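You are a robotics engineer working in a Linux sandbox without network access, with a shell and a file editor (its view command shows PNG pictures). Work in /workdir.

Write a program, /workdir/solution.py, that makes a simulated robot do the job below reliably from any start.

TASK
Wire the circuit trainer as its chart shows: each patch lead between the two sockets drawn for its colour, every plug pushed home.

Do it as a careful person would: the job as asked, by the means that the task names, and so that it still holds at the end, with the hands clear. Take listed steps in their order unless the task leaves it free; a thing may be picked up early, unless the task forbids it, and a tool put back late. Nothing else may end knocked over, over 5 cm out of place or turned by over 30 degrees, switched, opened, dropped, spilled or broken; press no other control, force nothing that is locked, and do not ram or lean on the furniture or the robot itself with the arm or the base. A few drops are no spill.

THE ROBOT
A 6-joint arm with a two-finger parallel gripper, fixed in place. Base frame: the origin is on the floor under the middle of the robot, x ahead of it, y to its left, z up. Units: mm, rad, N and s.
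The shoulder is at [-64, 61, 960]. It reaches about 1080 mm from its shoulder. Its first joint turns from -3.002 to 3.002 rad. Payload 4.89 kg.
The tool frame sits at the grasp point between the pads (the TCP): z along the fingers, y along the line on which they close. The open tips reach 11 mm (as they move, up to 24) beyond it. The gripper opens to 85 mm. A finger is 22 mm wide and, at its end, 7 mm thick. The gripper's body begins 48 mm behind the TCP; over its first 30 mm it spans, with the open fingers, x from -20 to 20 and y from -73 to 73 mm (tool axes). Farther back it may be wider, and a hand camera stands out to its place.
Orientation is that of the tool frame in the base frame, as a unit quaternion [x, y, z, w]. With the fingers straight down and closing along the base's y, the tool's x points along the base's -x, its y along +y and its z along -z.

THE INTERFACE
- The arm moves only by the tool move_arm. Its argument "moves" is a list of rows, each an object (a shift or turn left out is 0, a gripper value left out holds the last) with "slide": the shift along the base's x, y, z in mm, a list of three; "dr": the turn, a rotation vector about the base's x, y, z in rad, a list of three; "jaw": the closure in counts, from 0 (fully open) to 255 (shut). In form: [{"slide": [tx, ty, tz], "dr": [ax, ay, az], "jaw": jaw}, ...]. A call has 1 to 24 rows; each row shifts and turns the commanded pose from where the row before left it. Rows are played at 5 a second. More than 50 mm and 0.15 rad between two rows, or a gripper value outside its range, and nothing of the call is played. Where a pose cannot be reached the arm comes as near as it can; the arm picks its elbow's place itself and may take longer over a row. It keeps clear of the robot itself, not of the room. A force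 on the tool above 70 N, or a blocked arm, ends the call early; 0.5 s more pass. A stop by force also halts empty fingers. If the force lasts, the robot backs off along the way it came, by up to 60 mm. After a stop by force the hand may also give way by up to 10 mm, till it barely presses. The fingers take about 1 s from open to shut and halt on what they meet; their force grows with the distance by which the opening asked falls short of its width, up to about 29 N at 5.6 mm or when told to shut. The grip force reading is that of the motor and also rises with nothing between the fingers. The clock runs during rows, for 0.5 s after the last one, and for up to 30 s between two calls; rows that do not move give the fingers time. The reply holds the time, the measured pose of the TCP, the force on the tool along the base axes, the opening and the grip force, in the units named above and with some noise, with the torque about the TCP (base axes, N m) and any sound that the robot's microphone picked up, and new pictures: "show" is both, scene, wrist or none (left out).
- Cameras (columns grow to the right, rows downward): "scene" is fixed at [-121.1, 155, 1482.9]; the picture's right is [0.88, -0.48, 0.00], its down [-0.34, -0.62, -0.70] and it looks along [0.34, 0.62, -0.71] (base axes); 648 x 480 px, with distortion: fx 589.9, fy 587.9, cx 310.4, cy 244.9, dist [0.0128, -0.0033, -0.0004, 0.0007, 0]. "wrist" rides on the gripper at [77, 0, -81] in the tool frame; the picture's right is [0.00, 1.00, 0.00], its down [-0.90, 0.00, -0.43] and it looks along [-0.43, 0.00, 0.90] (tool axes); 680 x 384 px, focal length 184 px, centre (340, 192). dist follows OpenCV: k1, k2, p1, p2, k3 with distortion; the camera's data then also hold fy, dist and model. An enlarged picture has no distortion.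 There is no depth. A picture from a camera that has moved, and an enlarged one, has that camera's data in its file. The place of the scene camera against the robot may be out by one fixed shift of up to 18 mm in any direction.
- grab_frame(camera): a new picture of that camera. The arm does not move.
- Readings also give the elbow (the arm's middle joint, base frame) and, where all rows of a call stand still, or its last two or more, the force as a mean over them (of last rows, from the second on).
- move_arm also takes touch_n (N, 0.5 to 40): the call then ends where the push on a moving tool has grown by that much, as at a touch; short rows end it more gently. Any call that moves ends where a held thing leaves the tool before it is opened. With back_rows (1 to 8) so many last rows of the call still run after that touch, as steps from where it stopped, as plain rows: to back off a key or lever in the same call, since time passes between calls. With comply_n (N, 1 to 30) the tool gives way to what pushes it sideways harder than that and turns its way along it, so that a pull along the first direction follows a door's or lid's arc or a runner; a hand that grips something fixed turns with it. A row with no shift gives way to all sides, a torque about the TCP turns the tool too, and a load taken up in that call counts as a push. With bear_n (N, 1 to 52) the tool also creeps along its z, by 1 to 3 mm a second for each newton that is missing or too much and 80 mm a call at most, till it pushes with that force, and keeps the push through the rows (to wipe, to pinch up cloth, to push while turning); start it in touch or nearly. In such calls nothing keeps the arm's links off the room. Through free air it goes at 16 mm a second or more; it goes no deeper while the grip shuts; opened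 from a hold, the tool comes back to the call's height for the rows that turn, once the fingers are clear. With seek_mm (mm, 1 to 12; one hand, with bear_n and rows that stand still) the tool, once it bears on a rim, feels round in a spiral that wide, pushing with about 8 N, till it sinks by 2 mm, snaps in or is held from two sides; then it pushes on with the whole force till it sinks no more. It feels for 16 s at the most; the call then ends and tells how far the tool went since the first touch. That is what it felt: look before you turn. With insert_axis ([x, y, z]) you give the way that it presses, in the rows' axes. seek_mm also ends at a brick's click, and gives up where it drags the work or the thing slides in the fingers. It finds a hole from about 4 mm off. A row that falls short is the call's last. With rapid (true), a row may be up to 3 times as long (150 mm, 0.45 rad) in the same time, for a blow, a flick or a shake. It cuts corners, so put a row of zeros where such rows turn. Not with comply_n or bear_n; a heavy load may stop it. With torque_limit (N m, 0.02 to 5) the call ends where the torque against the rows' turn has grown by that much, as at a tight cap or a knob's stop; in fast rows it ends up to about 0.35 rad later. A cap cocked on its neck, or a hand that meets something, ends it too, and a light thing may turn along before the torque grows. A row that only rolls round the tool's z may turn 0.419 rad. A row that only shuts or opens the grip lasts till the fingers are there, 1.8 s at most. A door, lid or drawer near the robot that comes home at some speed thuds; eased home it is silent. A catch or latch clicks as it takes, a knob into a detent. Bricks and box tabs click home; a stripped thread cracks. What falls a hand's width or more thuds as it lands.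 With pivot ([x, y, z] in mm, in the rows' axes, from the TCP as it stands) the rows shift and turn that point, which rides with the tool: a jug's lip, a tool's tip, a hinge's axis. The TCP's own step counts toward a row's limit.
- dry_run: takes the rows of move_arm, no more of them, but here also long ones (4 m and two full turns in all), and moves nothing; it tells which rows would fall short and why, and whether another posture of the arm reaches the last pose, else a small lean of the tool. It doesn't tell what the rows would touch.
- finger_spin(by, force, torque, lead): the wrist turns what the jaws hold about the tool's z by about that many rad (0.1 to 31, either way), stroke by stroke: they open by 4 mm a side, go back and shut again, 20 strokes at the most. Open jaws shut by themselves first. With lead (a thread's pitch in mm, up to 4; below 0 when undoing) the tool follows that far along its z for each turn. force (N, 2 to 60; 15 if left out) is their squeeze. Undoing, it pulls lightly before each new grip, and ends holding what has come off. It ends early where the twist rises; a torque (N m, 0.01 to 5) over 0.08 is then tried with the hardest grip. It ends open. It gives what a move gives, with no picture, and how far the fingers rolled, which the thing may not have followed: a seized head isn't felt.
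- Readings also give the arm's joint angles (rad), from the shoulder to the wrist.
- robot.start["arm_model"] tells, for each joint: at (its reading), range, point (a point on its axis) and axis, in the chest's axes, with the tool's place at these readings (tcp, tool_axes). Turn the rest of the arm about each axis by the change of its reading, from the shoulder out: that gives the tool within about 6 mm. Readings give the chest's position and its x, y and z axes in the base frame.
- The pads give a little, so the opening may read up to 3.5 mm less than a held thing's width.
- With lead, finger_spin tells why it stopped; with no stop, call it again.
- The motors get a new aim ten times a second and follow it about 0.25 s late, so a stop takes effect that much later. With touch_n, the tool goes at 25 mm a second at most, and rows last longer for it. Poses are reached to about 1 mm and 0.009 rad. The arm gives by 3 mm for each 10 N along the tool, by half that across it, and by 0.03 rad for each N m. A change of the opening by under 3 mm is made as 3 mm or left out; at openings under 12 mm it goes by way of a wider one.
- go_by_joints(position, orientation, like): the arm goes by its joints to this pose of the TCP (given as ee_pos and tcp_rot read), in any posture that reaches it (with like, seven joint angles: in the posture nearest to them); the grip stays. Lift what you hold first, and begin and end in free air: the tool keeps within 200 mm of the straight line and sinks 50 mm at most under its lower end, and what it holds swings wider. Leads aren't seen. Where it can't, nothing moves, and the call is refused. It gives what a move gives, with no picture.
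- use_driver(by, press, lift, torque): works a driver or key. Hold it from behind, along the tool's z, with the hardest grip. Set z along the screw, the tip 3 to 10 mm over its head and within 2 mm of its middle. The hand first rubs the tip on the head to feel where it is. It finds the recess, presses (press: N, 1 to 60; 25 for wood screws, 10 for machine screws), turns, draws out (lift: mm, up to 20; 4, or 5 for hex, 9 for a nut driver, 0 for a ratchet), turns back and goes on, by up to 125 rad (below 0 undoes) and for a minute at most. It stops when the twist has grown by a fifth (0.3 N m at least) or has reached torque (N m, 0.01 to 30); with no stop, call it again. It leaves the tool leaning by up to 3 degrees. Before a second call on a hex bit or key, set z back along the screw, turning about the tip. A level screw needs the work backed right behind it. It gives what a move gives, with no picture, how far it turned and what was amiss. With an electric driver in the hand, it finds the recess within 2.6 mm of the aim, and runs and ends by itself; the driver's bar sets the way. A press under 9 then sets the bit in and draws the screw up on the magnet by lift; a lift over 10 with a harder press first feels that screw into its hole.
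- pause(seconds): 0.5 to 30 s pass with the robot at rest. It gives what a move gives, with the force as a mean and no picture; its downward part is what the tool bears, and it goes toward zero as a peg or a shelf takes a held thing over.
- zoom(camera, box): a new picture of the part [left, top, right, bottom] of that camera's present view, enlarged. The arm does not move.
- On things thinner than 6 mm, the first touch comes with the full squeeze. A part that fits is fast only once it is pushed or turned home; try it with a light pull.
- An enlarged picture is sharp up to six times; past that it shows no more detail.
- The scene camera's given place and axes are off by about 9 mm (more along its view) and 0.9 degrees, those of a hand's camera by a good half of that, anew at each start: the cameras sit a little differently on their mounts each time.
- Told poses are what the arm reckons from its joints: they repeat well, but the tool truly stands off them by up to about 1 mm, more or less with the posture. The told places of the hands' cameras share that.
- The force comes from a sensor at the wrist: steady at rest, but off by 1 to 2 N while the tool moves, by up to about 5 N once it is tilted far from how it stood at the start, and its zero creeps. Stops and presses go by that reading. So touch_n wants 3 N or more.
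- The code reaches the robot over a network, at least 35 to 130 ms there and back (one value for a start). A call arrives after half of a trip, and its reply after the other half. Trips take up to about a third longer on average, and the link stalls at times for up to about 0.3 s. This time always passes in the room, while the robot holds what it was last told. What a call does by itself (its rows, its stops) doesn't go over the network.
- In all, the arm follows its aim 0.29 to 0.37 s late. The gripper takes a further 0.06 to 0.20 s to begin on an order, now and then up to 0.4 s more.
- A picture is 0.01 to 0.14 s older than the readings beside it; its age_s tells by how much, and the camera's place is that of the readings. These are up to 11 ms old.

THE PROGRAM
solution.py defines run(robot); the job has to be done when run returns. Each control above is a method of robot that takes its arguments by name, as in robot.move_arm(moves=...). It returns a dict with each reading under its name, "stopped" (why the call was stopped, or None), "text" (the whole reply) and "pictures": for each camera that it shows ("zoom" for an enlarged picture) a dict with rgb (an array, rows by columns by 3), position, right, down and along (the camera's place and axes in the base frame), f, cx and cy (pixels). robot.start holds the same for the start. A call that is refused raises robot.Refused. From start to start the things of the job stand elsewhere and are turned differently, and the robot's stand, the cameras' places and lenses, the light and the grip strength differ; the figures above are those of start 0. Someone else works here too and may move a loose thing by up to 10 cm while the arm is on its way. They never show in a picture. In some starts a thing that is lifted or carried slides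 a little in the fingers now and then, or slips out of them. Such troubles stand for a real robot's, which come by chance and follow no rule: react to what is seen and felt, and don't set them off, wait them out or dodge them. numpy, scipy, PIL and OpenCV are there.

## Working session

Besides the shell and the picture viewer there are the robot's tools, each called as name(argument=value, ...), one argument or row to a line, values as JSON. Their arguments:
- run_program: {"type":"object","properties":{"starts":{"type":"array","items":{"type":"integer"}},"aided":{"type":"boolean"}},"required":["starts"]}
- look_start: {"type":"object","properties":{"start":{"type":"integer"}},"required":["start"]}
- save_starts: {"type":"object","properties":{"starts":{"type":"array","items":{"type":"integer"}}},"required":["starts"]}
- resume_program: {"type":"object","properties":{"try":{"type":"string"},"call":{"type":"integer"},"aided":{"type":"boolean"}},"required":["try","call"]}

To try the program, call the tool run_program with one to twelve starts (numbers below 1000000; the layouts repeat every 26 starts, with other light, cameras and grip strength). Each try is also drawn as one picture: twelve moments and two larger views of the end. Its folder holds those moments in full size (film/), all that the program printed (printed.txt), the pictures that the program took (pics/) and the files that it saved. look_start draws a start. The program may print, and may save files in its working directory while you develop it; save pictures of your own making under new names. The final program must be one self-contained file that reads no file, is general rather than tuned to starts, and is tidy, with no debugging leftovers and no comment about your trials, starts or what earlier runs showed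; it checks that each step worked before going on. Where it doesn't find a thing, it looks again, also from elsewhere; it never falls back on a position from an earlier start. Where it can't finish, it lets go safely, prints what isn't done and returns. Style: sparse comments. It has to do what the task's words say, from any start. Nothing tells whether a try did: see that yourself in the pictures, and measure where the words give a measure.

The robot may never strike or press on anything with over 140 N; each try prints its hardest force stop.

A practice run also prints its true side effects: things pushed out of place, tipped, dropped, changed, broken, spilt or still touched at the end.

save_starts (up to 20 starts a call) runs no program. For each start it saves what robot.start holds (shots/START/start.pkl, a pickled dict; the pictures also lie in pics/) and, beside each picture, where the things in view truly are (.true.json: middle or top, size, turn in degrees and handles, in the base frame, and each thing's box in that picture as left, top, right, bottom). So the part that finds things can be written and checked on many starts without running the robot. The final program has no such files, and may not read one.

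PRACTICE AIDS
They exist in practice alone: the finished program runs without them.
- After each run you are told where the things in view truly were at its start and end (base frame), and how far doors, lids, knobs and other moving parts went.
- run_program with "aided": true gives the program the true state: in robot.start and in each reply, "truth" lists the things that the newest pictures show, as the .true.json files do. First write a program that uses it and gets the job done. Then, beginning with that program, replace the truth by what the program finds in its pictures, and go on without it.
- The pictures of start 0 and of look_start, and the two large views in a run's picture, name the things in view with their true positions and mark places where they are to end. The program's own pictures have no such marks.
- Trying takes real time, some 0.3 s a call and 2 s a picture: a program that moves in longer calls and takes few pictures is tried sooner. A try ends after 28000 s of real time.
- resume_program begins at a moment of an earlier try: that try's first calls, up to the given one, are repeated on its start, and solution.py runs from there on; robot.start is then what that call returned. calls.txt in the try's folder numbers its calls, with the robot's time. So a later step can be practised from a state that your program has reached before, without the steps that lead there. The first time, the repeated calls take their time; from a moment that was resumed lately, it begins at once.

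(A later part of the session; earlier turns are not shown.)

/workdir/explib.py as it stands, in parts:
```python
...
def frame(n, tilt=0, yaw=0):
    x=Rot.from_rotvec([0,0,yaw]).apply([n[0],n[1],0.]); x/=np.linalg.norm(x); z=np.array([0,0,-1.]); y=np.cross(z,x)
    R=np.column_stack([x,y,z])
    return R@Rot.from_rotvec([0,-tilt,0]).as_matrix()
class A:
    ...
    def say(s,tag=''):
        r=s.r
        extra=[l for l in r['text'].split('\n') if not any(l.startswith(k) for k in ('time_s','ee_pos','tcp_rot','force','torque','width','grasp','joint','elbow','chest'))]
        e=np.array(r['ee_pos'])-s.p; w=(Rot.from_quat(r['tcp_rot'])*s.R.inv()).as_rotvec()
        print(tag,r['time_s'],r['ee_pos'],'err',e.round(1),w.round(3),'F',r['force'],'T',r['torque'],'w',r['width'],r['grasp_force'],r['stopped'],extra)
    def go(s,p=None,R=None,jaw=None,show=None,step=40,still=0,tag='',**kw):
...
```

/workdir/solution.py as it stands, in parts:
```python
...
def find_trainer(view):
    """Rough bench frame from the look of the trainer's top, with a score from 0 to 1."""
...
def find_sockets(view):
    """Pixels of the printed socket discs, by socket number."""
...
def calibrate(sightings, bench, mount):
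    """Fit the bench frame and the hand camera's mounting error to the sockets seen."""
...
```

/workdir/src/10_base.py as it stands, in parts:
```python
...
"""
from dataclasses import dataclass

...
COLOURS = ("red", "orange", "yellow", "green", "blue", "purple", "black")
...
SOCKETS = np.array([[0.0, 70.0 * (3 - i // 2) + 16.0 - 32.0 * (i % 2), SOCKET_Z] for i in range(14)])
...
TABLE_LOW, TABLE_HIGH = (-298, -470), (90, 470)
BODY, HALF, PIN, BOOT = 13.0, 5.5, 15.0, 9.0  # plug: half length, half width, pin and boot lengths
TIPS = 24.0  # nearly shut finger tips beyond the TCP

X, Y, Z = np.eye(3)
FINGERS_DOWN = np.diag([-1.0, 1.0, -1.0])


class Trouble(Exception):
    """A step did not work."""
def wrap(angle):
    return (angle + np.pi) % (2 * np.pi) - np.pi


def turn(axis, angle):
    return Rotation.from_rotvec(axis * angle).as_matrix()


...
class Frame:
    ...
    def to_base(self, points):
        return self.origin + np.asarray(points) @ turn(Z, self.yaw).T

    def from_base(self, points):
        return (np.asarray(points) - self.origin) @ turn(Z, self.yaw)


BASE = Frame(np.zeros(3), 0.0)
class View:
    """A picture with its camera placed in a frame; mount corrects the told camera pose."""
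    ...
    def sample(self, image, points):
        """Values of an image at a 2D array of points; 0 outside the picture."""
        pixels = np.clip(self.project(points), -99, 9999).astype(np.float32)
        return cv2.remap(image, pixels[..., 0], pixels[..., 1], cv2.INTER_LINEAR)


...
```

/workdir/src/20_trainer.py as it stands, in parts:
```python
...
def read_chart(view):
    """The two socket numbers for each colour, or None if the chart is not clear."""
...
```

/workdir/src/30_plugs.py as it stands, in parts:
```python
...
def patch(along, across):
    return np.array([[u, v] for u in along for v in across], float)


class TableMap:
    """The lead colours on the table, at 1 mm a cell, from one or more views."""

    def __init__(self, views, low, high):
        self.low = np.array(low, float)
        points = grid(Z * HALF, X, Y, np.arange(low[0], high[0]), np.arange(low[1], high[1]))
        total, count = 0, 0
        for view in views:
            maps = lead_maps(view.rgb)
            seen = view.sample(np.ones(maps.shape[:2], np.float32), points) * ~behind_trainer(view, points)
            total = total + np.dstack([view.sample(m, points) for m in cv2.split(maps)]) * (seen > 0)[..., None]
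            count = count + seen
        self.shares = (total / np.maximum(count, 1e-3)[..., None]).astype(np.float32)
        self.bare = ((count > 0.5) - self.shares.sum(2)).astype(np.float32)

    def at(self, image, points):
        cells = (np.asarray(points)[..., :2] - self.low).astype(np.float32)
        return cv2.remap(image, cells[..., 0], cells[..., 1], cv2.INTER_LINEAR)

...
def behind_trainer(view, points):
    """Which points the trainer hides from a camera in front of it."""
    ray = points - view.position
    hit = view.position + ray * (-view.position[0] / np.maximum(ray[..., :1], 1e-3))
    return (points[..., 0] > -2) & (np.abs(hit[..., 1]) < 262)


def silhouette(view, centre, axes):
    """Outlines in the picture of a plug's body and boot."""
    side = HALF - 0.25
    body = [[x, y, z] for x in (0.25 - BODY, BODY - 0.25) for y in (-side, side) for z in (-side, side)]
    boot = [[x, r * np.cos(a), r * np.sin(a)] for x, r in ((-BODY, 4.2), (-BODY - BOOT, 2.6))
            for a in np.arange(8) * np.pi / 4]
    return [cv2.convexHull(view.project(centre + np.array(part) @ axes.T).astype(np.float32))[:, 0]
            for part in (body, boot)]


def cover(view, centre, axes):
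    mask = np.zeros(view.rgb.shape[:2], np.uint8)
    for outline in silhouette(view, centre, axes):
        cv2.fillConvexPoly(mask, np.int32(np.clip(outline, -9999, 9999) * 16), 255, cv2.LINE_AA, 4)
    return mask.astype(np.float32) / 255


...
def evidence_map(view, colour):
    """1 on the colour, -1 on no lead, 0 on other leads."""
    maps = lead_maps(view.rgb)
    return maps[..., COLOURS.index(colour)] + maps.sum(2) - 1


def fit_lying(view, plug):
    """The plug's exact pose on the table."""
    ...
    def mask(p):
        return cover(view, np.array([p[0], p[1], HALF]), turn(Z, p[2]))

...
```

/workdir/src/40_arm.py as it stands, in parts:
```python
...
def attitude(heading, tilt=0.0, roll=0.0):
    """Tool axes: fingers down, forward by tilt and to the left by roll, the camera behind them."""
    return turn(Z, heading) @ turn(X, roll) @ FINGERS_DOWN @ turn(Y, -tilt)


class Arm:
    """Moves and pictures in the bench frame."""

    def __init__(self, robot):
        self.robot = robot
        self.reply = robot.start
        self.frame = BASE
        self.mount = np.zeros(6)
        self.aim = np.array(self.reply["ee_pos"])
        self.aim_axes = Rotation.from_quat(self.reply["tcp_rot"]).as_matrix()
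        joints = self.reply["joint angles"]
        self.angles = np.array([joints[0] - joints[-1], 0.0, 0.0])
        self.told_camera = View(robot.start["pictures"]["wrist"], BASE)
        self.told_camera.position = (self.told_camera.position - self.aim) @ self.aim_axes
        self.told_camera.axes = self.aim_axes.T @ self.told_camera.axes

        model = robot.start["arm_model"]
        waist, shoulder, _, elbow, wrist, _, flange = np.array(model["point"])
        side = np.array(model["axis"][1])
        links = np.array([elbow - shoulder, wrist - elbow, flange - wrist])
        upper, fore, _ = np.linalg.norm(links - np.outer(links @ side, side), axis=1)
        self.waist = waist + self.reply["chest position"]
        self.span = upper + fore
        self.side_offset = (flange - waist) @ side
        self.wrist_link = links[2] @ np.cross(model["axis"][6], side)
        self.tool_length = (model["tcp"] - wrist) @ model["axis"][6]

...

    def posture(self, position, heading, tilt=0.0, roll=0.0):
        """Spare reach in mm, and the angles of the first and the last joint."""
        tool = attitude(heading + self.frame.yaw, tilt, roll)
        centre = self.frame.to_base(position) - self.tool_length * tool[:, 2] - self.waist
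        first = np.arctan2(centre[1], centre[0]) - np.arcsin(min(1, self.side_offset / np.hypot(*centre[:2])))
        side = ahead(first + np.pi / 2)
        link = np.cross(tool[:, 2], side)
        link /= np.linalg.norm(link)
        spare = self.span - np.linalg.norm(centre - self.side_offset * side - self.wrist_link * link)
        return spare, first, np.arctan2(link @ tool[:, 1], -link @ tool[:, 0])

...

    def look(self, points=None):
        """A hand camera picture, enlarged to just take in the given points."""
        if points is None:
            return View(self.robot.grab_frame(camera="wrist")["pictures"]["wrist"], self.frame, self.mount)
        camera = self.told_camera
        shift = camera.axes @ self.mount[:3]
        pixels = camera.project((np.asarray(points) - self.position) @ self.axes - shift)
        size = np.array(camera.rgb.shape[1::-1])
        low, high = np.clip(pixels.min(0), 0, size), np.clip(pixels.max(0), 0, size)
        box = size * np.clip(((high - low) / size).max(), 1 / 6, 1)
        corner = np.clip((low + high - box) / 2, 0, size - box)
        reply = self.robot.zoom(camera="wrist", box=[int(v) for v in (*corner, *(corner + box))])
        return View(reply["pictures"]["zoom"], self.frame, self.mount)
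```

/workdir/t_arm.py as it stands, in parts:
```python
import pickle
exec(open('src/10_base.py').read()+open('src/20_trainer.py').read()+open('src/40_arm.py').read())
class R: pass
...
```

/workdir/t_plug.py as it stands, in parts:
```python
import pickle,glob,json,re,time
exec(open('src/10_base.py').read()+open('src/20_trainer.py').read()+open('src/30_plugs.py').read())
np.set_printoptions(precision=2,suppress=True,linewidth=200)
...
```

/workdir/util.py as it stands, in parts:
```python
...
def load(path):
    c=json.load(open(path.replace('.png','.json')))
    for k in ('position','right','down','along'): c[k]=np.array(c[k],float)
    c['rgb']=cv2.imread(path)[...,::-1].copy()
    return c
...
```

View /workdir/view/a.png

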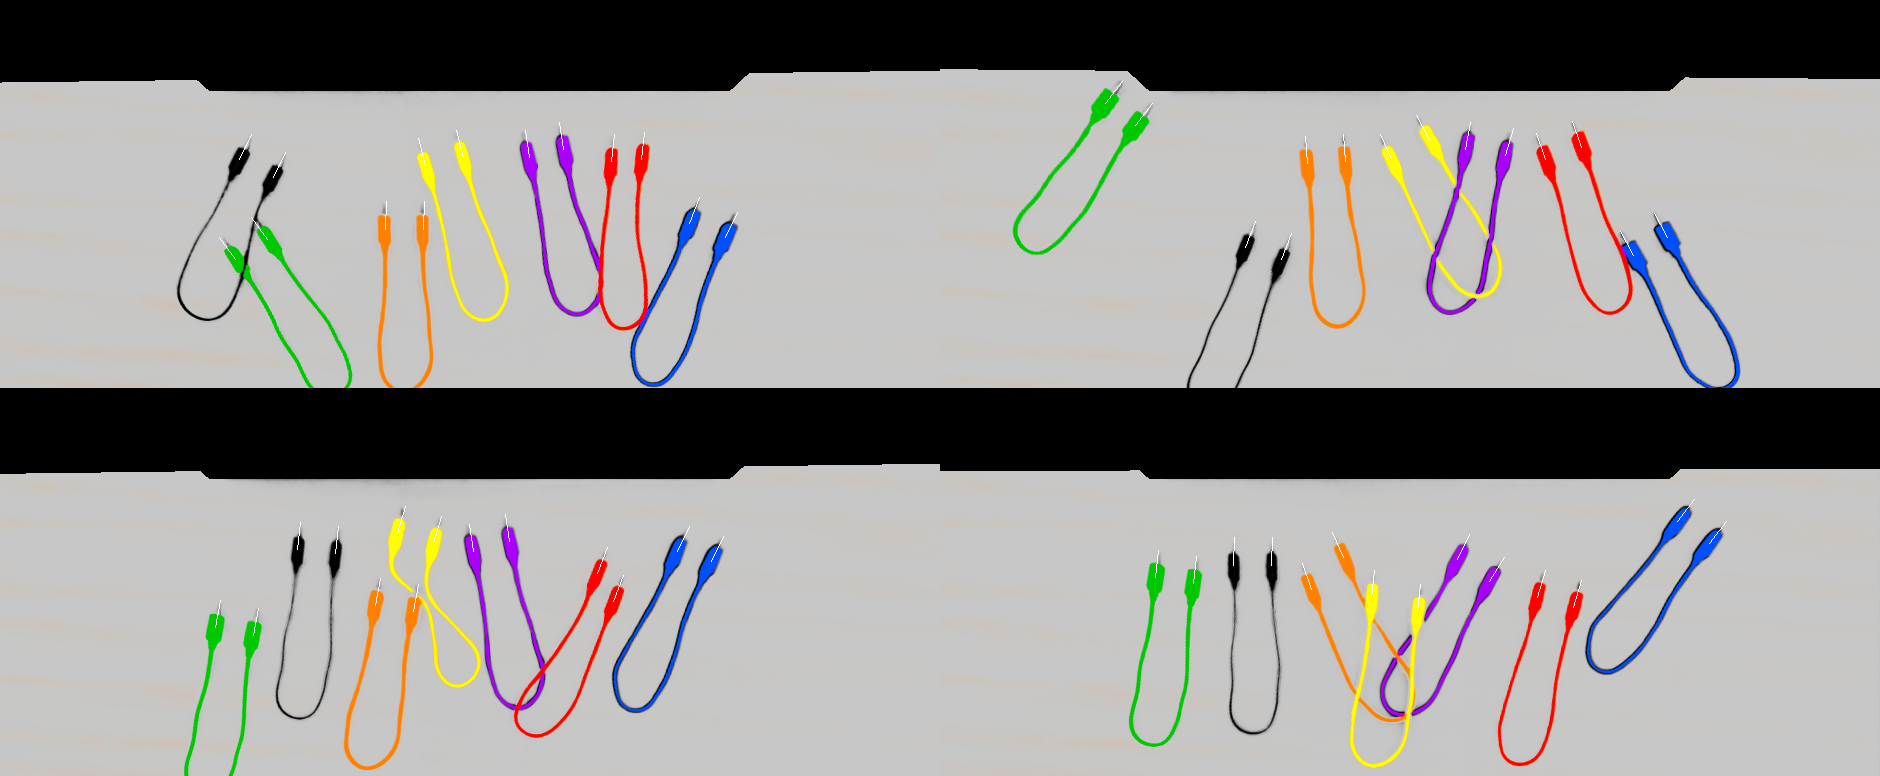

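```bash
cd /workdir && python3 - <<'EOF'
s=open('src/40_arm.py').read()
s=s.replace('''        self.aim = np.array(self.reply["ee_pos"])
        self.aim_axes = Rotation.from_quat(self.reply["tcp_rot"]).as_matrix()
        joints = self.reply["joint angles"]
        self.angles = np.array([joints[0] - joints[-1], 0.0, 0.0])
        self.told_camera = View(robot.start["pictures"]["wrist"], BASE)
        self.told_camera.position = (self.told_camera.position - self.aim) @ self.aim_axes
        self.told_camera.axes = self.aim_axes.T @ self.told_camera.axes
''','''        self.aim = np.array(self.reply["ee_pos"])
        self.angles = self.measured_angles()
        self.told_camera = View(robot.start["pictures"]["wrist"], BASE)
        self.told_camera.position = (self.told_camera.position - self.aim) @ self.axes
        self.told_camera.axes = self.axes.T @ self.told_camera.axes
''')
s=s.replace('''    def posture(self''','''    def measured_angles(self):
        """Heading in the base frame, counted as the joints are wound, tilt and roll."""
        heading, roll, back = (Rotation.from_quat(self.reply["tcp_rot"])
                               * Rotation.from_matrix(FINGERS_DOWN)).as_euler("ZXY")
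        wound = self.reply["joint angles"][0] - self.reply["joint angles"][-1]
        return np.array([wound + wrap(heading - wound), -back, roll])

    def posture(self''')
a=s.index('    def go('); b=s.index('    def look(')
s=s[:a]+'''    def reaches(self, position, angles):
        spare, first, last = self.posture(position, *angles)
        return spare > 8 and abs(first) < 2.9 and abs(last) < 2.95

    def go(self, *waypoints, angles=None, opening=None, step=40.0, rest=0, pressing=False, **options):
        """Move through waypoints, turning on the way to the last; True if something stopped it."""
        points = [self.aim] + [self.frame.to_base(p) for p in waypoints or [self.target]]
        total = np.zeros(3)
        if angles is not None:
            _, first, last = self.posture(self.frame.from_base(points[-1]), *angles)
            total = np.array(angles, float) - self.angles
            total[0] = first - last + wrap(angles[0] + self.frame.yaw - first + last) - self.angles[0]
        rows, axes = [], attitude(*self.angles)
        for k, (start, end) in enumerate(zip(points, points[1:]), 2):
            change = total * (k == len(points))
            count = int(max(np.linalg.norm(end - start) / step, np.linalg.norm(change) / 0.125)) + 1
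            for share in np.arange(1, count + 1) / count:
                new = attitude(*(self.angles + share * change))
                rows.append({"slide": ((end - start) / count).tolist(),
                             "dr": Rotation.from_matrix(new @ axes.T).as_rotvec().tolist()})
                axes = new
        if opening is not None:
            rows[0]["jaw"] = int(np.clip(255 * (85.3 - opening) / 85.3, 0, 255))
        rows += [{"slide": [0, 0, 0]}] * rest
        for k in range(0, len(rows), 24):
            self.reply = self.robot.move_arm(moves=rows[k:k + 24], **options)
            if self.reply["stopped"]:
                break
        self.aim, self.angles = points[-1], self.angles + total
        stopped = bool(self.reply["stopped"])
        if stopped or (rest and not pressing):
            if stopped or np.linalg.norm(self.aim - self.reply["ee_pos"]) > 1.0:
                self.aim = np.array(self.reply["ee_pos"])
            if np.abs(self.measured_angles() - self.angles).max() > 0.015:
                self.angles = self.measured_angles()
        return stopped

    def settle(self, *waypoints, angles, **options):
        """Like go, but corrects what is left over at the end."""
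        stopped = self.go(*waypoints, angles=angles, rest=1, **options)
        if not stopped and np.linalg.norm(self.position - waypoints[-1]) > 1.0:
            stopped = self.go(waypoints[-1], angles=angles, rest=1)
        return stopped

'''+s[b:]
open('src/40_arm.py','w').write(s)

s=open('src/30_plugs.py').read()
s=s.replace('''    def __init__(self, views, low, high):
        self.low = np.array(low, float)''','''    def __init__(self, views, seated, low=TABLE_LOW, high=TABLE_HIGH):
        self.low = np.array(low, float)''')
s=s.replace('''            seen = view.sample(np.ones(maps.shape[:2], np.float32), points) * ~behind_trainer(view, points)
            total = total + np.dstack([view.sample(m, points) for m in cv2.split(maps)]) * (seen > 0)[..., None]
''','''            seen = (view.sample(clear_part(view, seated), points) > 0.99) & ~behind_trainer(view, points)
            total = total + np.dstack([view.sample(m, points) for m in cv2.split(maps)]) * seen[..., None]
''')
s=s.replace('''def silhouette(''','''def clear_part(view, seated):
    """1 where a hand camera picture shows neither the gripper nor a plug in its socket."""
    rows, columns = np.indices(view.rgb.shape[:2])
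    right, down = (columns - view.centre[0]) / view.focal[0], (rows - view.centre[1]) / view.focal[1]
    hidden = ((down > 0.13) & (np.abs(right) < 0.62 + down)).astype(np.float32)
    for socket in seated:
        hidden += cv2.dilate(cover(view, HOMES[socket], np.eye(3)), np.ones((5, 5)))
    return (hidden == 0).astype(np.float32)


def silhouette(''')
s+='''

def fit_seated(view, colour, socket):
    """How far a plug stands out from its home, and how well it matches there."""
    evidence = evidence_map(view, colour)
    gaps = np.arange(-3, 14, 0.25)
    masks = [cover(view, HOMES[socket] - gap * X, np.eye(3)) for gap in gaps]
    matches = [np.vdot(mask, evidence) / max(mask.sum(), 1) for mask in masks]
    return gaps[np.argmax(matches)], max(matches)
'''
open('src/30_plugs.py','w').write(s)
s=open('src/10_base.py').read()
s=s.replace('''X, Y, Z = np.eye(3)
''','''X, Y, Z = np.eye(3)
HOMES = SOCKETS - BODY * X
''')
open('src/10_base.py','w').write(s)
EOF
cat > src/50_job.py <<'EOF'


# ---------------------------------------------------------------- grips

HOVER = 70.0
CARRY_Z = 75.0


@dataclass
class Hold:
    """Where a plug's body sits in the tool frame, and the tool's tilt that makes it level."""
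    offset: np.ndarray
    tilt: float

    def hand(self, centre, heading=0.0, roll=0.0):
        return centre - attitude(heading, self.tilt, roll) @ self.offset, (heading, self.tilt, roll)


@dataclass
class Grip:
    tilt: float
    roll: float
    skew: float
    back: float = 0.0
    rise: float = 0.0
    opening: float = 24.0
    cost: float = 0.0

    @property
    def hold(self):
        tips = np.array([9.5 - 11 * np.cos(self.tilt) - self.back, 0,
                         self.rise - 4.5 + 11 * abs(np.sin(self.tilt)) + 17 * abs(np.sin(self.roll))])
        return Hold(TIPS * Z - tips @ attitude(0, self.tilt), self.tilt)

    def hand(self, plug, away=0.0):
        position, angles = self.hold.hand(plug.centre, plug.heading + self.skew, self.roll)
        return position - away * attitude(*angles)[:, 2], angles


LEANS = sorted((Grip(tilt, roll, skew, cost=tilt + 3 * abs(roll) + 3 * abs(skew))
                for tilt in (0, 0.15, 0.3, 0.45, 0.6, 0.7) for roll in (0, -0.08, 0.08, -0.15, 0.15)
                for skew in (0, -0.1, 0.1, -0.2, 0.2)), key=lambda grip: grip.cost)


def clutter(table, plug, grip):
    """How much of other leads lies where the fingers come down, and on the plug itself."""
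    def mean(image, along, across):
        return table.at(image, plug.centre[None, None, :2] + patch(along, across) @ turn(Z, plug.heading)[:2, :2].T).mean()

    along = np.arange(-14, 11, 2) - grip.back
    across = np.arange(9.5, grip.opening / 2 + 8.1, 1.5)
    beside = mean(table.leads, along, np.r_[across, -across])
    own = np.ascontiguousarray(table.shares[..., COLOURS.index(plug.colour)])
    on_top = mean(table.leads - own, np.arange(-11, 12, 2), (-3, 0, 3))
    return beside, on_top


# ---------------------------------------------------------------- the job

class Job:
    def __init__(self, robot):
        self.robot = robot
        self.arm = Arm(robot)
        self.wiring = {}
        self.seated = {}
        self.table = None

    def free_sockets(self, colour):
        return [s for s in self.wiring[colour] if s not in self.seated]

    def find_bench(self):
        arm = self.arm
        score, arm.frame = find_trainer(View(self.robot.start["pictures"]["scene"]))
        sightings = []
        for position, angles in (((-150, 0, 260), (0, 0.6, 0)), ((-100, 130, 150), (-0.6, 0.6, 0)),
                                 ((-60, 130, 100), (0, 0.5, 0)), ((-100, -90, 150), (0.5, 0.7, 0)),
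                                 ((-60, -110, 100), (0, 0.5, -0.3)), ((-100, 0, 130), (0, 0.7, 0.4))):
            arm.go(position, angles=angles, opening=85, rest=1)
            view = arm.look()
            seen = find_sockets(view)
            if len(seen) >= 4:
                sightings.append((view.picture, seen))
                arm.frame, arm.mount, miss = calibrate(sightings, arm.frame, arm.mount)
        log("bench", arm.frame.origin, arm.frame.yaw, arm.mount, miss, [len(s) for _, s in sightings])

    def study_chart(self):
        self.arm.go((-70, 0, 460), angles=(0, 0.85, 0), rest=1)
        self.wiring = read_chart(self.arm.look([[x, y, z] for x, z in ((110, 100), (230, 450)) for y in (-300, 300)]))

    def survey(self):
        arm = self.arm
        arm.go((-130, 0, 290), angles=(0, 0, 0), rest=1)
        views = [arm.look([[x, y * side, 0] for x in (-300, 50) for y in (-30, 450)]) for side in (1, -1)]
        self.table = TableMap(views, self.seated)
        return {colour: [p for p in self.table.plugs(colour)[:len(self.free_sockets(colour))] if p.score > 0.5]
                for colour in COLOURS if self.free_sockets(colour)}

    def socket_roll(self, hold, socket):
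        """The least roll at which the arm reaches a socket, or None."""
        for roll in (0, -0.1, 0.1, -0.2, 0.2, -0.3, 0.3):
            position, angles = hold.hand(HOMES[socket], 0, roll)
            if all(self.arm.reaches(position + shift, angles) for shift in (8 * X, 50 * Z)):
                return roll
        return None

    def plan_grip(self, table, plug, socket):
        for lean in LEANS:
            if (all(self.arm.reaches(*lean.hand(plug, away)) for away in (0, HOVER))
                    and self.socket_roll(lean.hold, socket) is not None):
                grip = replace(lean)
                beside, on_top = clutter(table, plug, grip)
                if beside > 0.04:
                    grip.rise = max(0, 3.2 - 17 * abs(grip.roll))
                    grip.opening = 20
                grip.cost += 10 * beside + 20 * on_top
                return grip
        return None

    def choose(self, loose):
        options = []
        for colour, plugs in loose.items():
            sockets = self.free_sockets(colour)
            for plug in plugs:
                if len(plugs) == 2:
                    left = plug.centre[1] == max(p.centre[1] for p in plugs)
                    socket = sockets[0] if left else sockets[1]
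                else:
                    socket = sockets[0]
                grip = self.plan_grip(self.table, plug, socket)
                if grip:
                    cost = grip.cost + abs(plug.centre[1] - SOCKETS[socket, 1]) / 200 - 1.5 * (len(sockets) == 1)
                    if abs(plug.centre[1]) < 260:
                        cost -= np.clip((plug.centre[0] + 90) / 40, 0, 1)
                    options.append((cost, plug, socket, grip))
        if not options:
            raise Trouble("no plug to take")
        return min(options, key=lambda option: option[0])[1:]

    def pick(self, plug, socket, grip):
        arm = self.arm
        for _ in range(3):
            position, angles = grip.hand(plug, HOVER)
            arm.settle(position, angles=angles, opening=24)
            view = arm.look(plug.centre + [[x, y, 0] for x in (-45, 45) for y in (-60, 60)])
            table = TableMap([view], self.seated, plug.centre[:2] - 70, plug.centre[:2] + 70)
            found = [p for p in table.plugs(plug.colour) if p.score > 0.5]
            if not found:
                raise Trouble("the plug is gone")
            exact = fit_lying(view, min(found, key=lambda p: np.linalg.norm(p.centre - plug.centre)))
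            moved = np.linalg.norm(exact.centre - plug.centre)
            plug, grip = exact, self.plan_grip(table, exact, socket)
            log("  hover", plug, round(moved, 1), grip, clutter(table, plug, grip) if grip else None)
            if grip is None:
                raise Trouble("out of reach")
            if moved < 12:
                break
        position, angles = grip.hand(plug, 16)
        arm.settle(position, angles=angles, opening=grip.opening)
        if arm.go(grip.hand(plug)[0], touch_n=6, step=5):
            log("  touched at", arm.position - grip.hand(plug)[0])
        arm.go(opening=0, rest=1, pressing=True)
        log("  gripped", arm.width, arm.reply["grasp_force"], arm.force, arm.position - grip.hand(plug)[0])
        if not 9 < arm.width < 12.5:
            arm.go(opening=24)
            arm.go(grip.hand(plug, HOVER)[0])
            raise Trouble("no clean grip")
        hold = grip.hold
        self.see_held(plug.colour, hold)
        return hold

    def see_held(self, colour, hold):
        arm = self.arm
        centre = arm.position + arm.axes @ hold.offset
        axes = arm.axes @ attitude(0, hold.tilt).T
        view = arm.look(centre + np.array([[-30, 0, 0], [36, 0, 0]]) @ axes.T)
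        log("  held", colour, hold, arm.width, arm.force)

    def carry(self, colour, hold, socket):
        arm = self.arm
        centre = arm.position + arm.axes @ hold.offset
        up = arm.target + (CARRY_Z - centre[2]) * Z
        up[0] = min(up[0], -60) if abs(up[1]) < 290 else up[0]
        position, angles = hold.hand(np.array([-85, SOCKETS[socket, 1], CARRY_Z - 15]), 0, self.socket_roll(hold, socket))
        over = np.array([-85, up[1], up[2]]) if up[0] > -60 else up
        if arm.go(up, over, position + 15 * Z, angles=angles, step=25) or arm.go(position, rest=1):
            log("  carry stopped", arm.reply["stopped"], arm.width)
        if arm.width < 8:
            raise Trouble("dropped")
        self.see_held(colour, hold)

    def plug_in(self, colour, hold, socket):
        arm = self.arm
        home, angles = hold.hand(HOMES[socket], 0, self.socket_roll(hold, socket))
        arm.settle(home - (PIN + 6) * X, angles=angles)
        rest = arm.force
        log("  before", arm.position - home, rest)
        if arm.go(home - 8 * X, touch_n=9, step=4):
            log("  missed", arm.position - home, arm.force - rest, arm.reply["stopped"])
            self.see_held(colour, hold)
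            arm.go(bear_n=10, seek_mm=5, insert_axis=turn(Z, arm.frame.yaw)[:, 0].tolist(), rest=4)
            log("  sought", arm.position - home, arm.force - rest, arm.reply["text"].splitlines()[-3:])
            arm.aim = np.array(arm.reply["ee_pos"])
            if arm.position[0] - home[0] < 3 - PIN:
                raise Trouble("no hole")
            home[1:] = arm.position[1:]
        log("  entered", arm.position - home, arm.force - rest)
        arm.go(home + 7 * X, step=4, rest=2, pressing=True)
        log("  pushed", arm.position - home, arm.force - rest, arm.reply["stopped"])
        arm.go(home + X, pressing=True)
        arm.go(opening=22)
        arm.go(home + 45 * Z - 10 * X, rest=1)
        gap, match = fit_seated(arm.look(HOMES[socket] + [[-40, 0, 0], [25, 0, 0]]), colour, socket)
        log("  seated", gap, match)
        if match > 0.5:
            self.seated[socket] = colour

    def run(self):
        self.find_bench()
        self.study_chart()
        for _ in range(22):
            if len(self.seated) == 14:
                break
            try:
                plug, socket, grip = self.choose(self.survey())
                log(self.arm.reply["time_s"], plug.colour, "->", socket, plug, grip)
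                hold = self.pick(plug, socket, grip)
                self.carry(plug.colour, hold, socket)
                self.plug_in(plug.colour, hold, socket)
            except Trouble as trouble:
                log("  TROUBLE", trouble)
                self.arm.go(opening=24)
                self.arm.go(self.arm.target + 50 * Z - 10 * X)
        self.survey()
        print("seated", len(self.seated))


def run(robot):
    Job(robot).run()
EOF
sed -i 's/^from dataclasses import dataclass$/from dataclasses import dataclass, replace/' src/10_base.py
python3 - <<'EOF'
s=open('/workdir/src/30_plugs.py').read()
s=s.replace("        self.bare = ((count > 0.5) - self.shares.sum(2)).astype(np.float32)\n","        self.leads = self.shares.sum(2)\n        self.bare = ((count > 0.5) - self.leads).astype(np.float32)\n")
open('/workdir/src/30_plugs.py','w').write(s)
EOF
cat > src/90_dev.py <<'EOF'


import pickle, re
np.set_printoptions(precision=2, suppress=True, linewidth=200)
_LOG = open("log.txt", "w")
_KEEP = []
def log(*a):
    t = " ".join(str(x) for x in a)
    t = re.sub(r"np\.float\d+\(([^)]*)\)", r"\1", t).replace("array", "")
    t = re.sub(r"(\.\d\d)\d+", r"\1", t)
    t = re.sub(r"\s\s+", " ", t)
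    _LOG.write(t + "\n"); _LOG.flush()
    if "TROUBLE" in t or "!" in t: print(t[:150])
_look = Arm.look
def look(self, points=None):
    import sys
    v = _look(self, points)
    f = sys._getframe(1)
    if f.f_code.co_name.startswith("<"): f = f.f_back
    loc = {k: (vars(x) if hasattr(x, "__dataclass_fields__") else x) for k, x in f.f_locals.items() if k in ("hold", "colour", "socket", "plug", "grip")}
    pic = dict(v.picture); pic["rgb"] = cv2.imencode(".png", v.rgb[..., ::-1])[1]
    _KEEP.append(dict(who=f.f_code.co_name, pic=pic, frame=(self.frame.origin, self.frame.yaw), mount=self.mount, position=self.position, axes=self.axes, t=self.reply["time_s"], **loc))
    _LOG.write(f"   [pic {len(_KEEP) - 1} {f.f_code.co_name}]\n")
    return v
Arm.look = look
_run = run
def run(robot):
    try:
        _run(robot)
    finally:
        pickle.dump(_KEEP, open("keep.pkl", "wb"))
EOF
cat > mk.sh <<'EOF'
cd /workdir; cat src/[1-8]*.py src/90_dev.py > solution.py; python3 -m py_compile solution.py; rm -f log.txt
EOF
sh mk.sh
```

```text
(no output)
```

run_program(
  starts=[0,13],
)

```text
start 0: the program ran to its end; ended at 368 s after 303 calls; force stops 11, the hardest at 70 N; side effects: none; picture: runs/009_start0/film.png
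truly, at the start (base frame, mm): red patch lead middle [300.0, 781.0, 744.0]; red patch plug middle [218.0, 845.0, 745.0], turned 42.0 degrees; red patch plug middle [237.0, 869.0, 745.0], turned 40.0 degrees; orange patch lead middle [193.0, 578.0, 742.0]; orange patch plug middle [105.0, 638.0, 745.0], turned 45.0 degrees; orange patch plug middle [132.0, 665.0, 745.0], turned 45.0 degrees; yellow patch lead middle [190.0, 676.0, 742.0]; yellow patch plug middle [90.0, 709.0, 745.0], turned 62.0 degrees; yellow patch plug middle [108.0, 743.0, 745.0], turned 62.0 degrees; green patch lead middle [127.0, 503.0, 742.0]; green patch plug middle [21.0, 509.0, 745.0], turned 76.0 degrees; green patch plug middle [30.0, 546.0, 745.0], turned 76.0 degrees; blue patch lead middle [379.0, 772.0, 742.0]; blue patch plug middle [319.0, 859.0, 745.0], turned 24.0 degrees; blue patch plug middle [353.0, 874.0, 745.0], turned 24.0 degrees; purple patch lead middle [254.0, 749.0, 742.0]
truly, at the end (base frame, mm): red patch lead middle [299.0, 782.0, 742.0]; red patch plug middle [217.0, 846.0, 745.0], turned 41.0 degrees; red patch plug middle [237.0, 869.0, 745.0], turned 40.0 degrees; orange patch lead middle [193.0, 578.0, 742.0]; orange patch plug middle [105.0, 638.0, 745.0], turned 45.0 degrees; orange patch plug middle [132.0, 665.0, 745.0], turned 45.0 degrees; yellow patch lead middle [190.0, 676.0, 742.0]; yellow patch plug middle [90.0, 709.0, 745.0], turned 62.0 degrees; yellow patch plug middle [108.0, 743.0, 745.0], turned 62.0 degrees; green patch lead middle [127.0, 503.0, 742.0]; green patch plug middle [21.0, 509.0, 745.0], turned 76.0 degrees; green patch plug middle [30.0, 546.0, 745.0], turned 76.0 degrees; blue patch lead middle [379.0, 772.0, 742.0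]; blue patch plug middle [319.0, 859.0, 745.0], turned 24.0 degrees; blue patch plug middle [353.0, 874.0, 745.0], turned 24.0 degrees; purple patch lead middle [151.0, 719.0, 755.0]
 TROUBLE no clean grip
 TROUBLE no clean grip
 TROUBLE no clean grip
 TROUBLE no clean grip
 TROUBLE no clean grip
 TROUBLE no clean grip
 TROUBLE no clean grip
 TROUBLE no clean grip
 TROUBLE no clean grip
 TROUBLE no clean grip
 TROUBLE no clean grip
 TROUBLE no clean grip
 TROUBLE no clean grip
 TROUBLE no clean grip
 TROUBLE no clean grip
 TROUBLE no clean grip
 TROUBLE no clean grip
 TROUBLE no clean grip
 TROUBLE no clean grip
 TROUBLE no clean grip
 TROUBLE no clean grip
seated 1

start 13: the program ran to its end; ended at 368 s after 319 calls; force stops 8, the hardest at 70 N; side effects: none; picture: runs/009_start13/film.png
truly, at the start (base frame, mm): red patch lead middle [267.0, 744.0, 742.0]; red patch plug middle [181.0, 806.0, 745.0], turned 44.0 degrees; red patch plug middle [208.0, 832.0, 745.0], turned 44.0 degrees; orange patch lead middle [157.0, 553.0, 742.0]; orange patch plug middle [61.0, 598.0, 745.0], turned 54.0 degrees; orange patch plug middle [83.0, 629.0, 745.0], turned 54.0 degrees; yellow patch lead middle [129.0, 640.0, 742.0]; yellow patch plug middle [44.0, 705.0, 745.0], turned 38.0 degrees; yellow patch plug middle [75.0, 728.0, 745.0], turned 38.0 degrees; green patch lead middle [50.0, 455.0, 742.0]; green patch plug middle [-52.0, 484.0, 745.0], turned 64.0 degrees; green patch plug middle [-35.0, 518.0, 745.0], turned 63.0 degrees; blue patch lead middle [375.0, 722.0, 742.0]; blue patch plug middle [292.0, 788.0, 745.0], turned 41.0 degrees; blue patch plug middle [320.0, 813.0, 745.0], turned 41.0 degrees; purple patch lead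 middle [222.0, 695.0, 742.0]
truly, at the end (base frame, mm): red patch lead middle [270.0, 747.0, 742.0]; red patch plug middle [181.0, 806.0, 745.0], turned 44.0 degrees; red patch plug middle [210.0, 834.0, 746.0], turned 51.0 degrees; orange patch lead middle [157.0, 553.0, 742.0]; orange patch plug middle [61.0, 598.0, 745.0], turned 54.0 degrees; orange patch plug middle [83.0, 629.0, 745.0], turned 54.0 degrees; yellow patch lead middle [206.0, 801.0, 767.0]; yellow patch plug middle [100.0, 814.0, 780.0], turned 45.0 degrees; yellow patch plug middle [180.0, 886.0, 780.0], turned 44.0 degrees; green patch lead middle [50.0, 455.0, 742.0]; green patch plug middle [-52.0, 484.0, 745.0], turned 64.0 degrees; green patch plug middle [-35.0, 518.0, 745.0], turned 63.0 degrees; blue patch lead middle [375.0, 722.0, 742.0]; blue patch plug middle [292.0, 788.0, 745.0], turned 41.0 degrees; blue patch plug middle [320.0, 813.0, 745.0], turned 41.0 degrees; purple patch lead middle [110.0, 680.0, 754.0]
 TROUBLE no clean grip
 TROUBLE no clean grip
 TROUBLE no clean grip
 TROUBLE no clean grip
 TROUBLE no clean grip
 TROUBLE no clean grip
 TROUBLE no clean grip
 TROUBLE no clean grip
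 TROUBLE no clean grip
 TROUBLE no clean grip
 TROUBLE no clean grip
 TROUBLE no clean grip
 TROUBLE no clean grip
 TROUBLE no clean grip
 TROUBLE no clean grip
 TROUBLE no clean grip
 TROUBLE no clean grip
 TROUBLE no clean grip
 TROUBLE no clean grip
seated 3
```

```bash
cd /workdir && head -30 runs/009_start0/log.txt | cut -c1-260; echo; head -60 runs/009_start13/log.txt | cut -c1-260; sed -n 25,45p runs/009_start0/calls.txt | cut -c1-200
```

```text
   [pic 0 find_bench]
   [pic 1 find_bench]
   [pic 2 find_bench]
   [pic 3 find_bench]
   [pic 4 find_bench]
   [pic 5 find_bench]
bench [ 70.8 791.8 740.23] 2.35 [-5.59 0.5 -3.61 0. -0.01 -0.01] 0.05 [14, 13, 14, 14, 10, 14]
   [pic 6 study_chart]
   [pic 7 survey]
   [pic 8 survey]
23.1 purple -> 7 Plug(colour='purple', centre=([-62. , -96. , 5.5]), heading=0.17, score=0.99) Grip(tilt=0, roll=0, skew=0, back=0.0, rise=0.0, opening=24.0, cost=0.17)
   [pic 9 pick]
 hover Plug(colour='purple', centre=([-62.88, -95. , 5.5 ]), heading=0.19, score=0.96) 1.3 Grip(tilt=0, roll=0, skew=0, back=0.0, rise=0.0, opening=24.0, cost=0.12) (0.01, 4.22e-08)
 gripped 10.9 28.6 [ 0.36 -0.47 0.58] [ 0.32 -0.49 0.67]
   [pic 10 see_held]
 held purple Hold(offset=([-1.5, 0. , 19.5]), tilt=0) 10.9 [ 0.36 -0.47 0.58]
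   [pic 11 see_held]
 held purple Hold(offset=([-1.5, 0. , 19.5]), tilt=0) 10.9 [0.42 0.57 0. ]
 before [-20.3 -0.39 -0.03] [ 0.49 -0.07 0.2 ]
 entered [-9.62 -0.32 0.37] [-6.22 1.27 -0.3 ]
 pushed [ 0.35 -0.4 0.47] [-21.13 4.43 2.42] None
   [pic 12 plug_in]
 seated -1.0 0.96
   [pic 13 survey]
   [pic 14 survey]
46.5 purple -> 2 Plug(colour='purple', centre=([-36. , -58. , 5.5]), heading=-0.78, score=0.98) Grip(tilt=0, roll=0, skew=0, back=0.0, rise=0.0, opening=24.0, cost=0.14)
   [pic 15 pick]
 hover Plug(colour='purple', centre=([-36.75, -56.88, 5.5 ]), heading=-0.79, score=0.96) 1.4 Grip(tilt=0, roll=0, skew=0, back=0.0, rise=0.0, opening=24.0, cost=0.24) (0.02, 4.56e-06)
 touched at [-0.55 -1.46 30.87]
 gripped 0.0 23.3 [-0.45 0.04 0.11] [ 0.51 -1.11 30.87]

   [pic 0 find_bench]
   [pic 1 find_bench]
   [pic 2 find_bench]
   [pic 3 find_bench]
   [pic 4 find_bench]
   [pic 5 find_bench]
bench [ 34.65 755.96 739.61] 2.35 [ 2.95 -5.53 -3.62 -0. -0.01 -0. ] 0.04 [14, 13, 13, 14, 10, 14]
   [pic 6 study_chart]
   [pic 7 survey]
   [pic 8 survey]
21.5 yellow -> 9 Plug(colour='yellow', centre=([-50. , 32. , 5.5]), heading=-0.08, score=0.98) Grip(tilt=0, roll=0, skew=0, back=0.0, rise=0.0, opening=24.0, cost=0.16)
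   [pic 9 pick]
 hover Plug(colour='yellow', centre=([-50.5, 31. , 5.5]), heading=-0.13, score=0.96) 1.1 Grip(tilt=0, roll=0, skew=0, back=0.0, rise=0.0, opening=24.0, cost=0.13) (0.01, 0.00)
 gripped 10.8 34.4 [-0.18 -0.26 0.57] [-0.25 -0.17 0.19]
   [pic 10 see_held]
 held yellow Hold(offset=([-1.5, 0. , 19.5]), tilt=0) 10.8 [-0.18 -0.26 0.57]
   [pic 11 see_held]
 held yellow Hold(offset=([-1.5, 0. , 19.5]), tilt=0) 10.8 [-0.21 -0.07 0.6 ]
 before [-21.79 0.55 -0.11] [-0.71 0. 0.1 ]
 entered [-10.48 -0.73 -0.51] [-5.09 -0.99 -0.6 ]
 pushed [-0.15 -0.74 -0.01] [-17.73 0.35 1.97] None
   [pic 12 plug_in]
 seated 0.0 0.95
   [pic 13 survey]
   [pic 14 survey]
44.5 yellow -> 12 Plug(colour='yellow', centre=([-72. , -6. , 5.5]), heading=0.87, score=0.99) Grip(tilt=0, roll=0, skew=0, back=0.0, rise=0.0, opening=24.0, cost=0.15)
   [pic 15 pick]
 hover Plug(colour='yellow', centre=([-72.62, -5. , 5.5 ]), heading=0.86, score=0.94) 1.2 Grip(tilt=0, roll=0, skew=0, back=0.0, rise=0.0, opening=24.0, cost=0.19) (0.01, 0.00)
 gripped 10.8 33.7 [-0.12 0.21 0.79] [-0.37 -0.37 0.09]
   [pic 16 see_held]
 held yellow Hold(offset=([-1.5, 0. , 19.5]), tilt=0) 10.8 [-0.12 0.21 0.79]
   [pic 17 see_held]
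 held yellow Hold(offset=([-1.5, 0. , 19.5]), tilt=0) 11.2 [0.07 0.07 0.3 ]
 before [-21.11 0.57 -0.61] [ 0.14 -0.14 0.2 ]
 missed [-14.53 -0.21 -1.01] [-1.2 0.21 -0.8 ] stopped in row 4: the force on the tool changed by as much as was asked; the commanded pose now lies on the row's line, as far along as the tool got
   [pic 18 see_held]
 held yellow Hold(offset=([-1.5, 0. , 19.5]), tilt=0) 10.8 [-1.06 0.07 -0.6 ]
 sought [-9.09 -1.13 0.99] [-6.67 1.18 0.62] ['chest position: [0.1, 0.0, 960.0]', 'chest axes: [[1.0, 0.00, 0.0], [-0.00, 1.0, 0.0], [0.0, 0.0, 1.0]]', 'stopped in row 5: it sank and bears again, or is held from two sides; the commanded pose is now the measur
 entered [-9.09 0. 0. ] [-6.67 1.18 0.62]
 pushed [-0.74 -0.15 -1.7 ] [-22.86 5.69 1.55] None
   [pic 19 plug_in]
 seated 5.25 0.94
   [pic 20 survey]
   [pic 21 survey]
71.3 purple -> 7 Plug(colour='purple', centre=([-76. , -80. , 5.5]), heading=0.26, score=0.99) Grip(tilt=0, roll=0, skew=0, back=0.0, rise=0.0, opening=24.0, cost=0.18)
   [pic 22 pick]
 hover Plug(colour='purple', centre=([-77.62, -80.75, 5.5 ]), heading=0.27, score=0.96) 1.8 Grip(tilt=0, roll=0, skew=0, back=0.0, rise=0.0, opening=24.0, cost=0.14) (0.01, 7.61e-08)
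 gripped 10.8 33.6 [-0.42 0.07 0.55] [ 0.08 -0.3 0.29]
   [pic 23 see_held]
 held purple Hold(offset=([-1.5, 0. , 19.5]), tilt=0) 10.8 [-0.42 0.07 0.55]
   [pic 24 see_held]
 held purple Hold(offset=([-1.5, 0. , 19.5]), tilt=0) 10.8 [0.07 0.07 0.6 ]
 before [-20.81 0.06 -0.61] [-0.5 -0.07 0.2 ]
 entered [-9.71 -1.01 -0.41] [-6.08 -0.28 1.4 ]
 pushed [ 0.05 -1.02 -0.01] [-19.11 -0.48 2.25] None
   [pic 25 plug_in]
 seated -1.0 0.98
   [pic 26 survey]
   [pic 27 survey]
93.0 purple -> 2 Plug(colour='purple', centre=([-26. , -42. , 5.5]), heading=-0.61, score=0.98) Grip(tilt=0, roll=0, skew=0, back=0.0, rise=3.2, opening=20, cost=0.51)
25 34.4 s move_arm
26 35.5 s move_arm
27 35.6 s zoom
28 37.0 s move_arm
29 38.5 s move_arm
30 40.4 s move_arm
31 41.3 s move_arm
32 42.9 s move_arm
33 44.2 s move_arm
34 44.2 s zoom
35 46.5 s move_arm
36 46.6 s zoom
37 46.7 s zoom
38 49.8 s move_arm
39 49.8 s zoom
40 51.4 s move_arm
41 52.5 s move_arm
42 54.0 s move_arm
43 55.3 s move_arm
44 56.2 s move_arm
45 57.1 s move_arm
```

```bash
cd /workdir && cat > kv.py <<'EOF'
import pickle,sys,cv2,numpy as np
# usage: kv.py cols scale run:idx,idx ...
cols=int(sys.argv[1]); sc=float(sys.argv[2]); ims=[]
for a in sys.argv[3:]:
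    r,ix=a.split(':'); K=pickle.load(open(f'runs/{r}/keep.pkl','rb'))
    for i in ix.split(','):
        k=K[int(i)]; im=cv2.imdecode(k['pic']['rgb'],1); im=cv2.resize(im,None,fx=sc,fy=sc,interpolation=cv2.INTER_AREA)
        cv2.putText(im,f"{r.split('start')[1]}:{i} {k['who']}",(4,14),0,0.5,(255,255,255),1); ims.append(im)
while len(ims)%cols: ims.append(ims[0]*0)
cv2.imwrite('view/a.png',np.vstack([np.hstack(ims[k:k+cols]) for k in range(0,len(ims),cols)]))
EOF
python3 kv.py 3 0.75 009_start0:10,11,12,13,14,15 009_start13:16,17,18,19,27,28; ls runs/009_start0/film; grep -n -A8 "^93.0" runs/009_start13/log.txt | cut -c1-250
```

```text
00_0s.png
01_23s.png
02_40s.png
03_64s.png
04_87s.png
05_112s.png
06_135s.png
07_170s.png
08_212s.png
09_266s.png
10_313s.png
11_368s.png
60:93.0 purple -> 2 Plug(colour='purple', centre=([-26. , -42. , 5.5]), heading=-0.61, score=0.98) Grip(tilt=0, roll=0, skew=0, back=0.0, rise=3.2, opening=20, cost=0.51)
61-   [pic 28 pick]
62- hover Plug(colour='purple', centre=([-29.5 , -41.12, 5.5 ]), heading=-0.67, score=0.96) 3.6 Grip(tilt=0, roll=0, skew=0, back=0.0, rise=3.2, opening=20, cost=1.40) (0.16, 2.35e-05)
63- touched at [ 0.65 -2.7 29.49]
64- gripped 0.0 27.8 [-0.3 -0.51 0.51] [ 0.86 -1.92 29.29]
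65- TROUBLE no clean grip
66-   [pic 29 survey]
67-   [pic 30 survey]
68-106.5 purple -> 2 Plug(colour='purple', centre=([-28. , -42. , 5.5]), heading=-0.69, score=0.98) Grip(tilt=0, roll=0, skew=0, back=0.0, rise=3.2, opening=20, cost=0.52)
```

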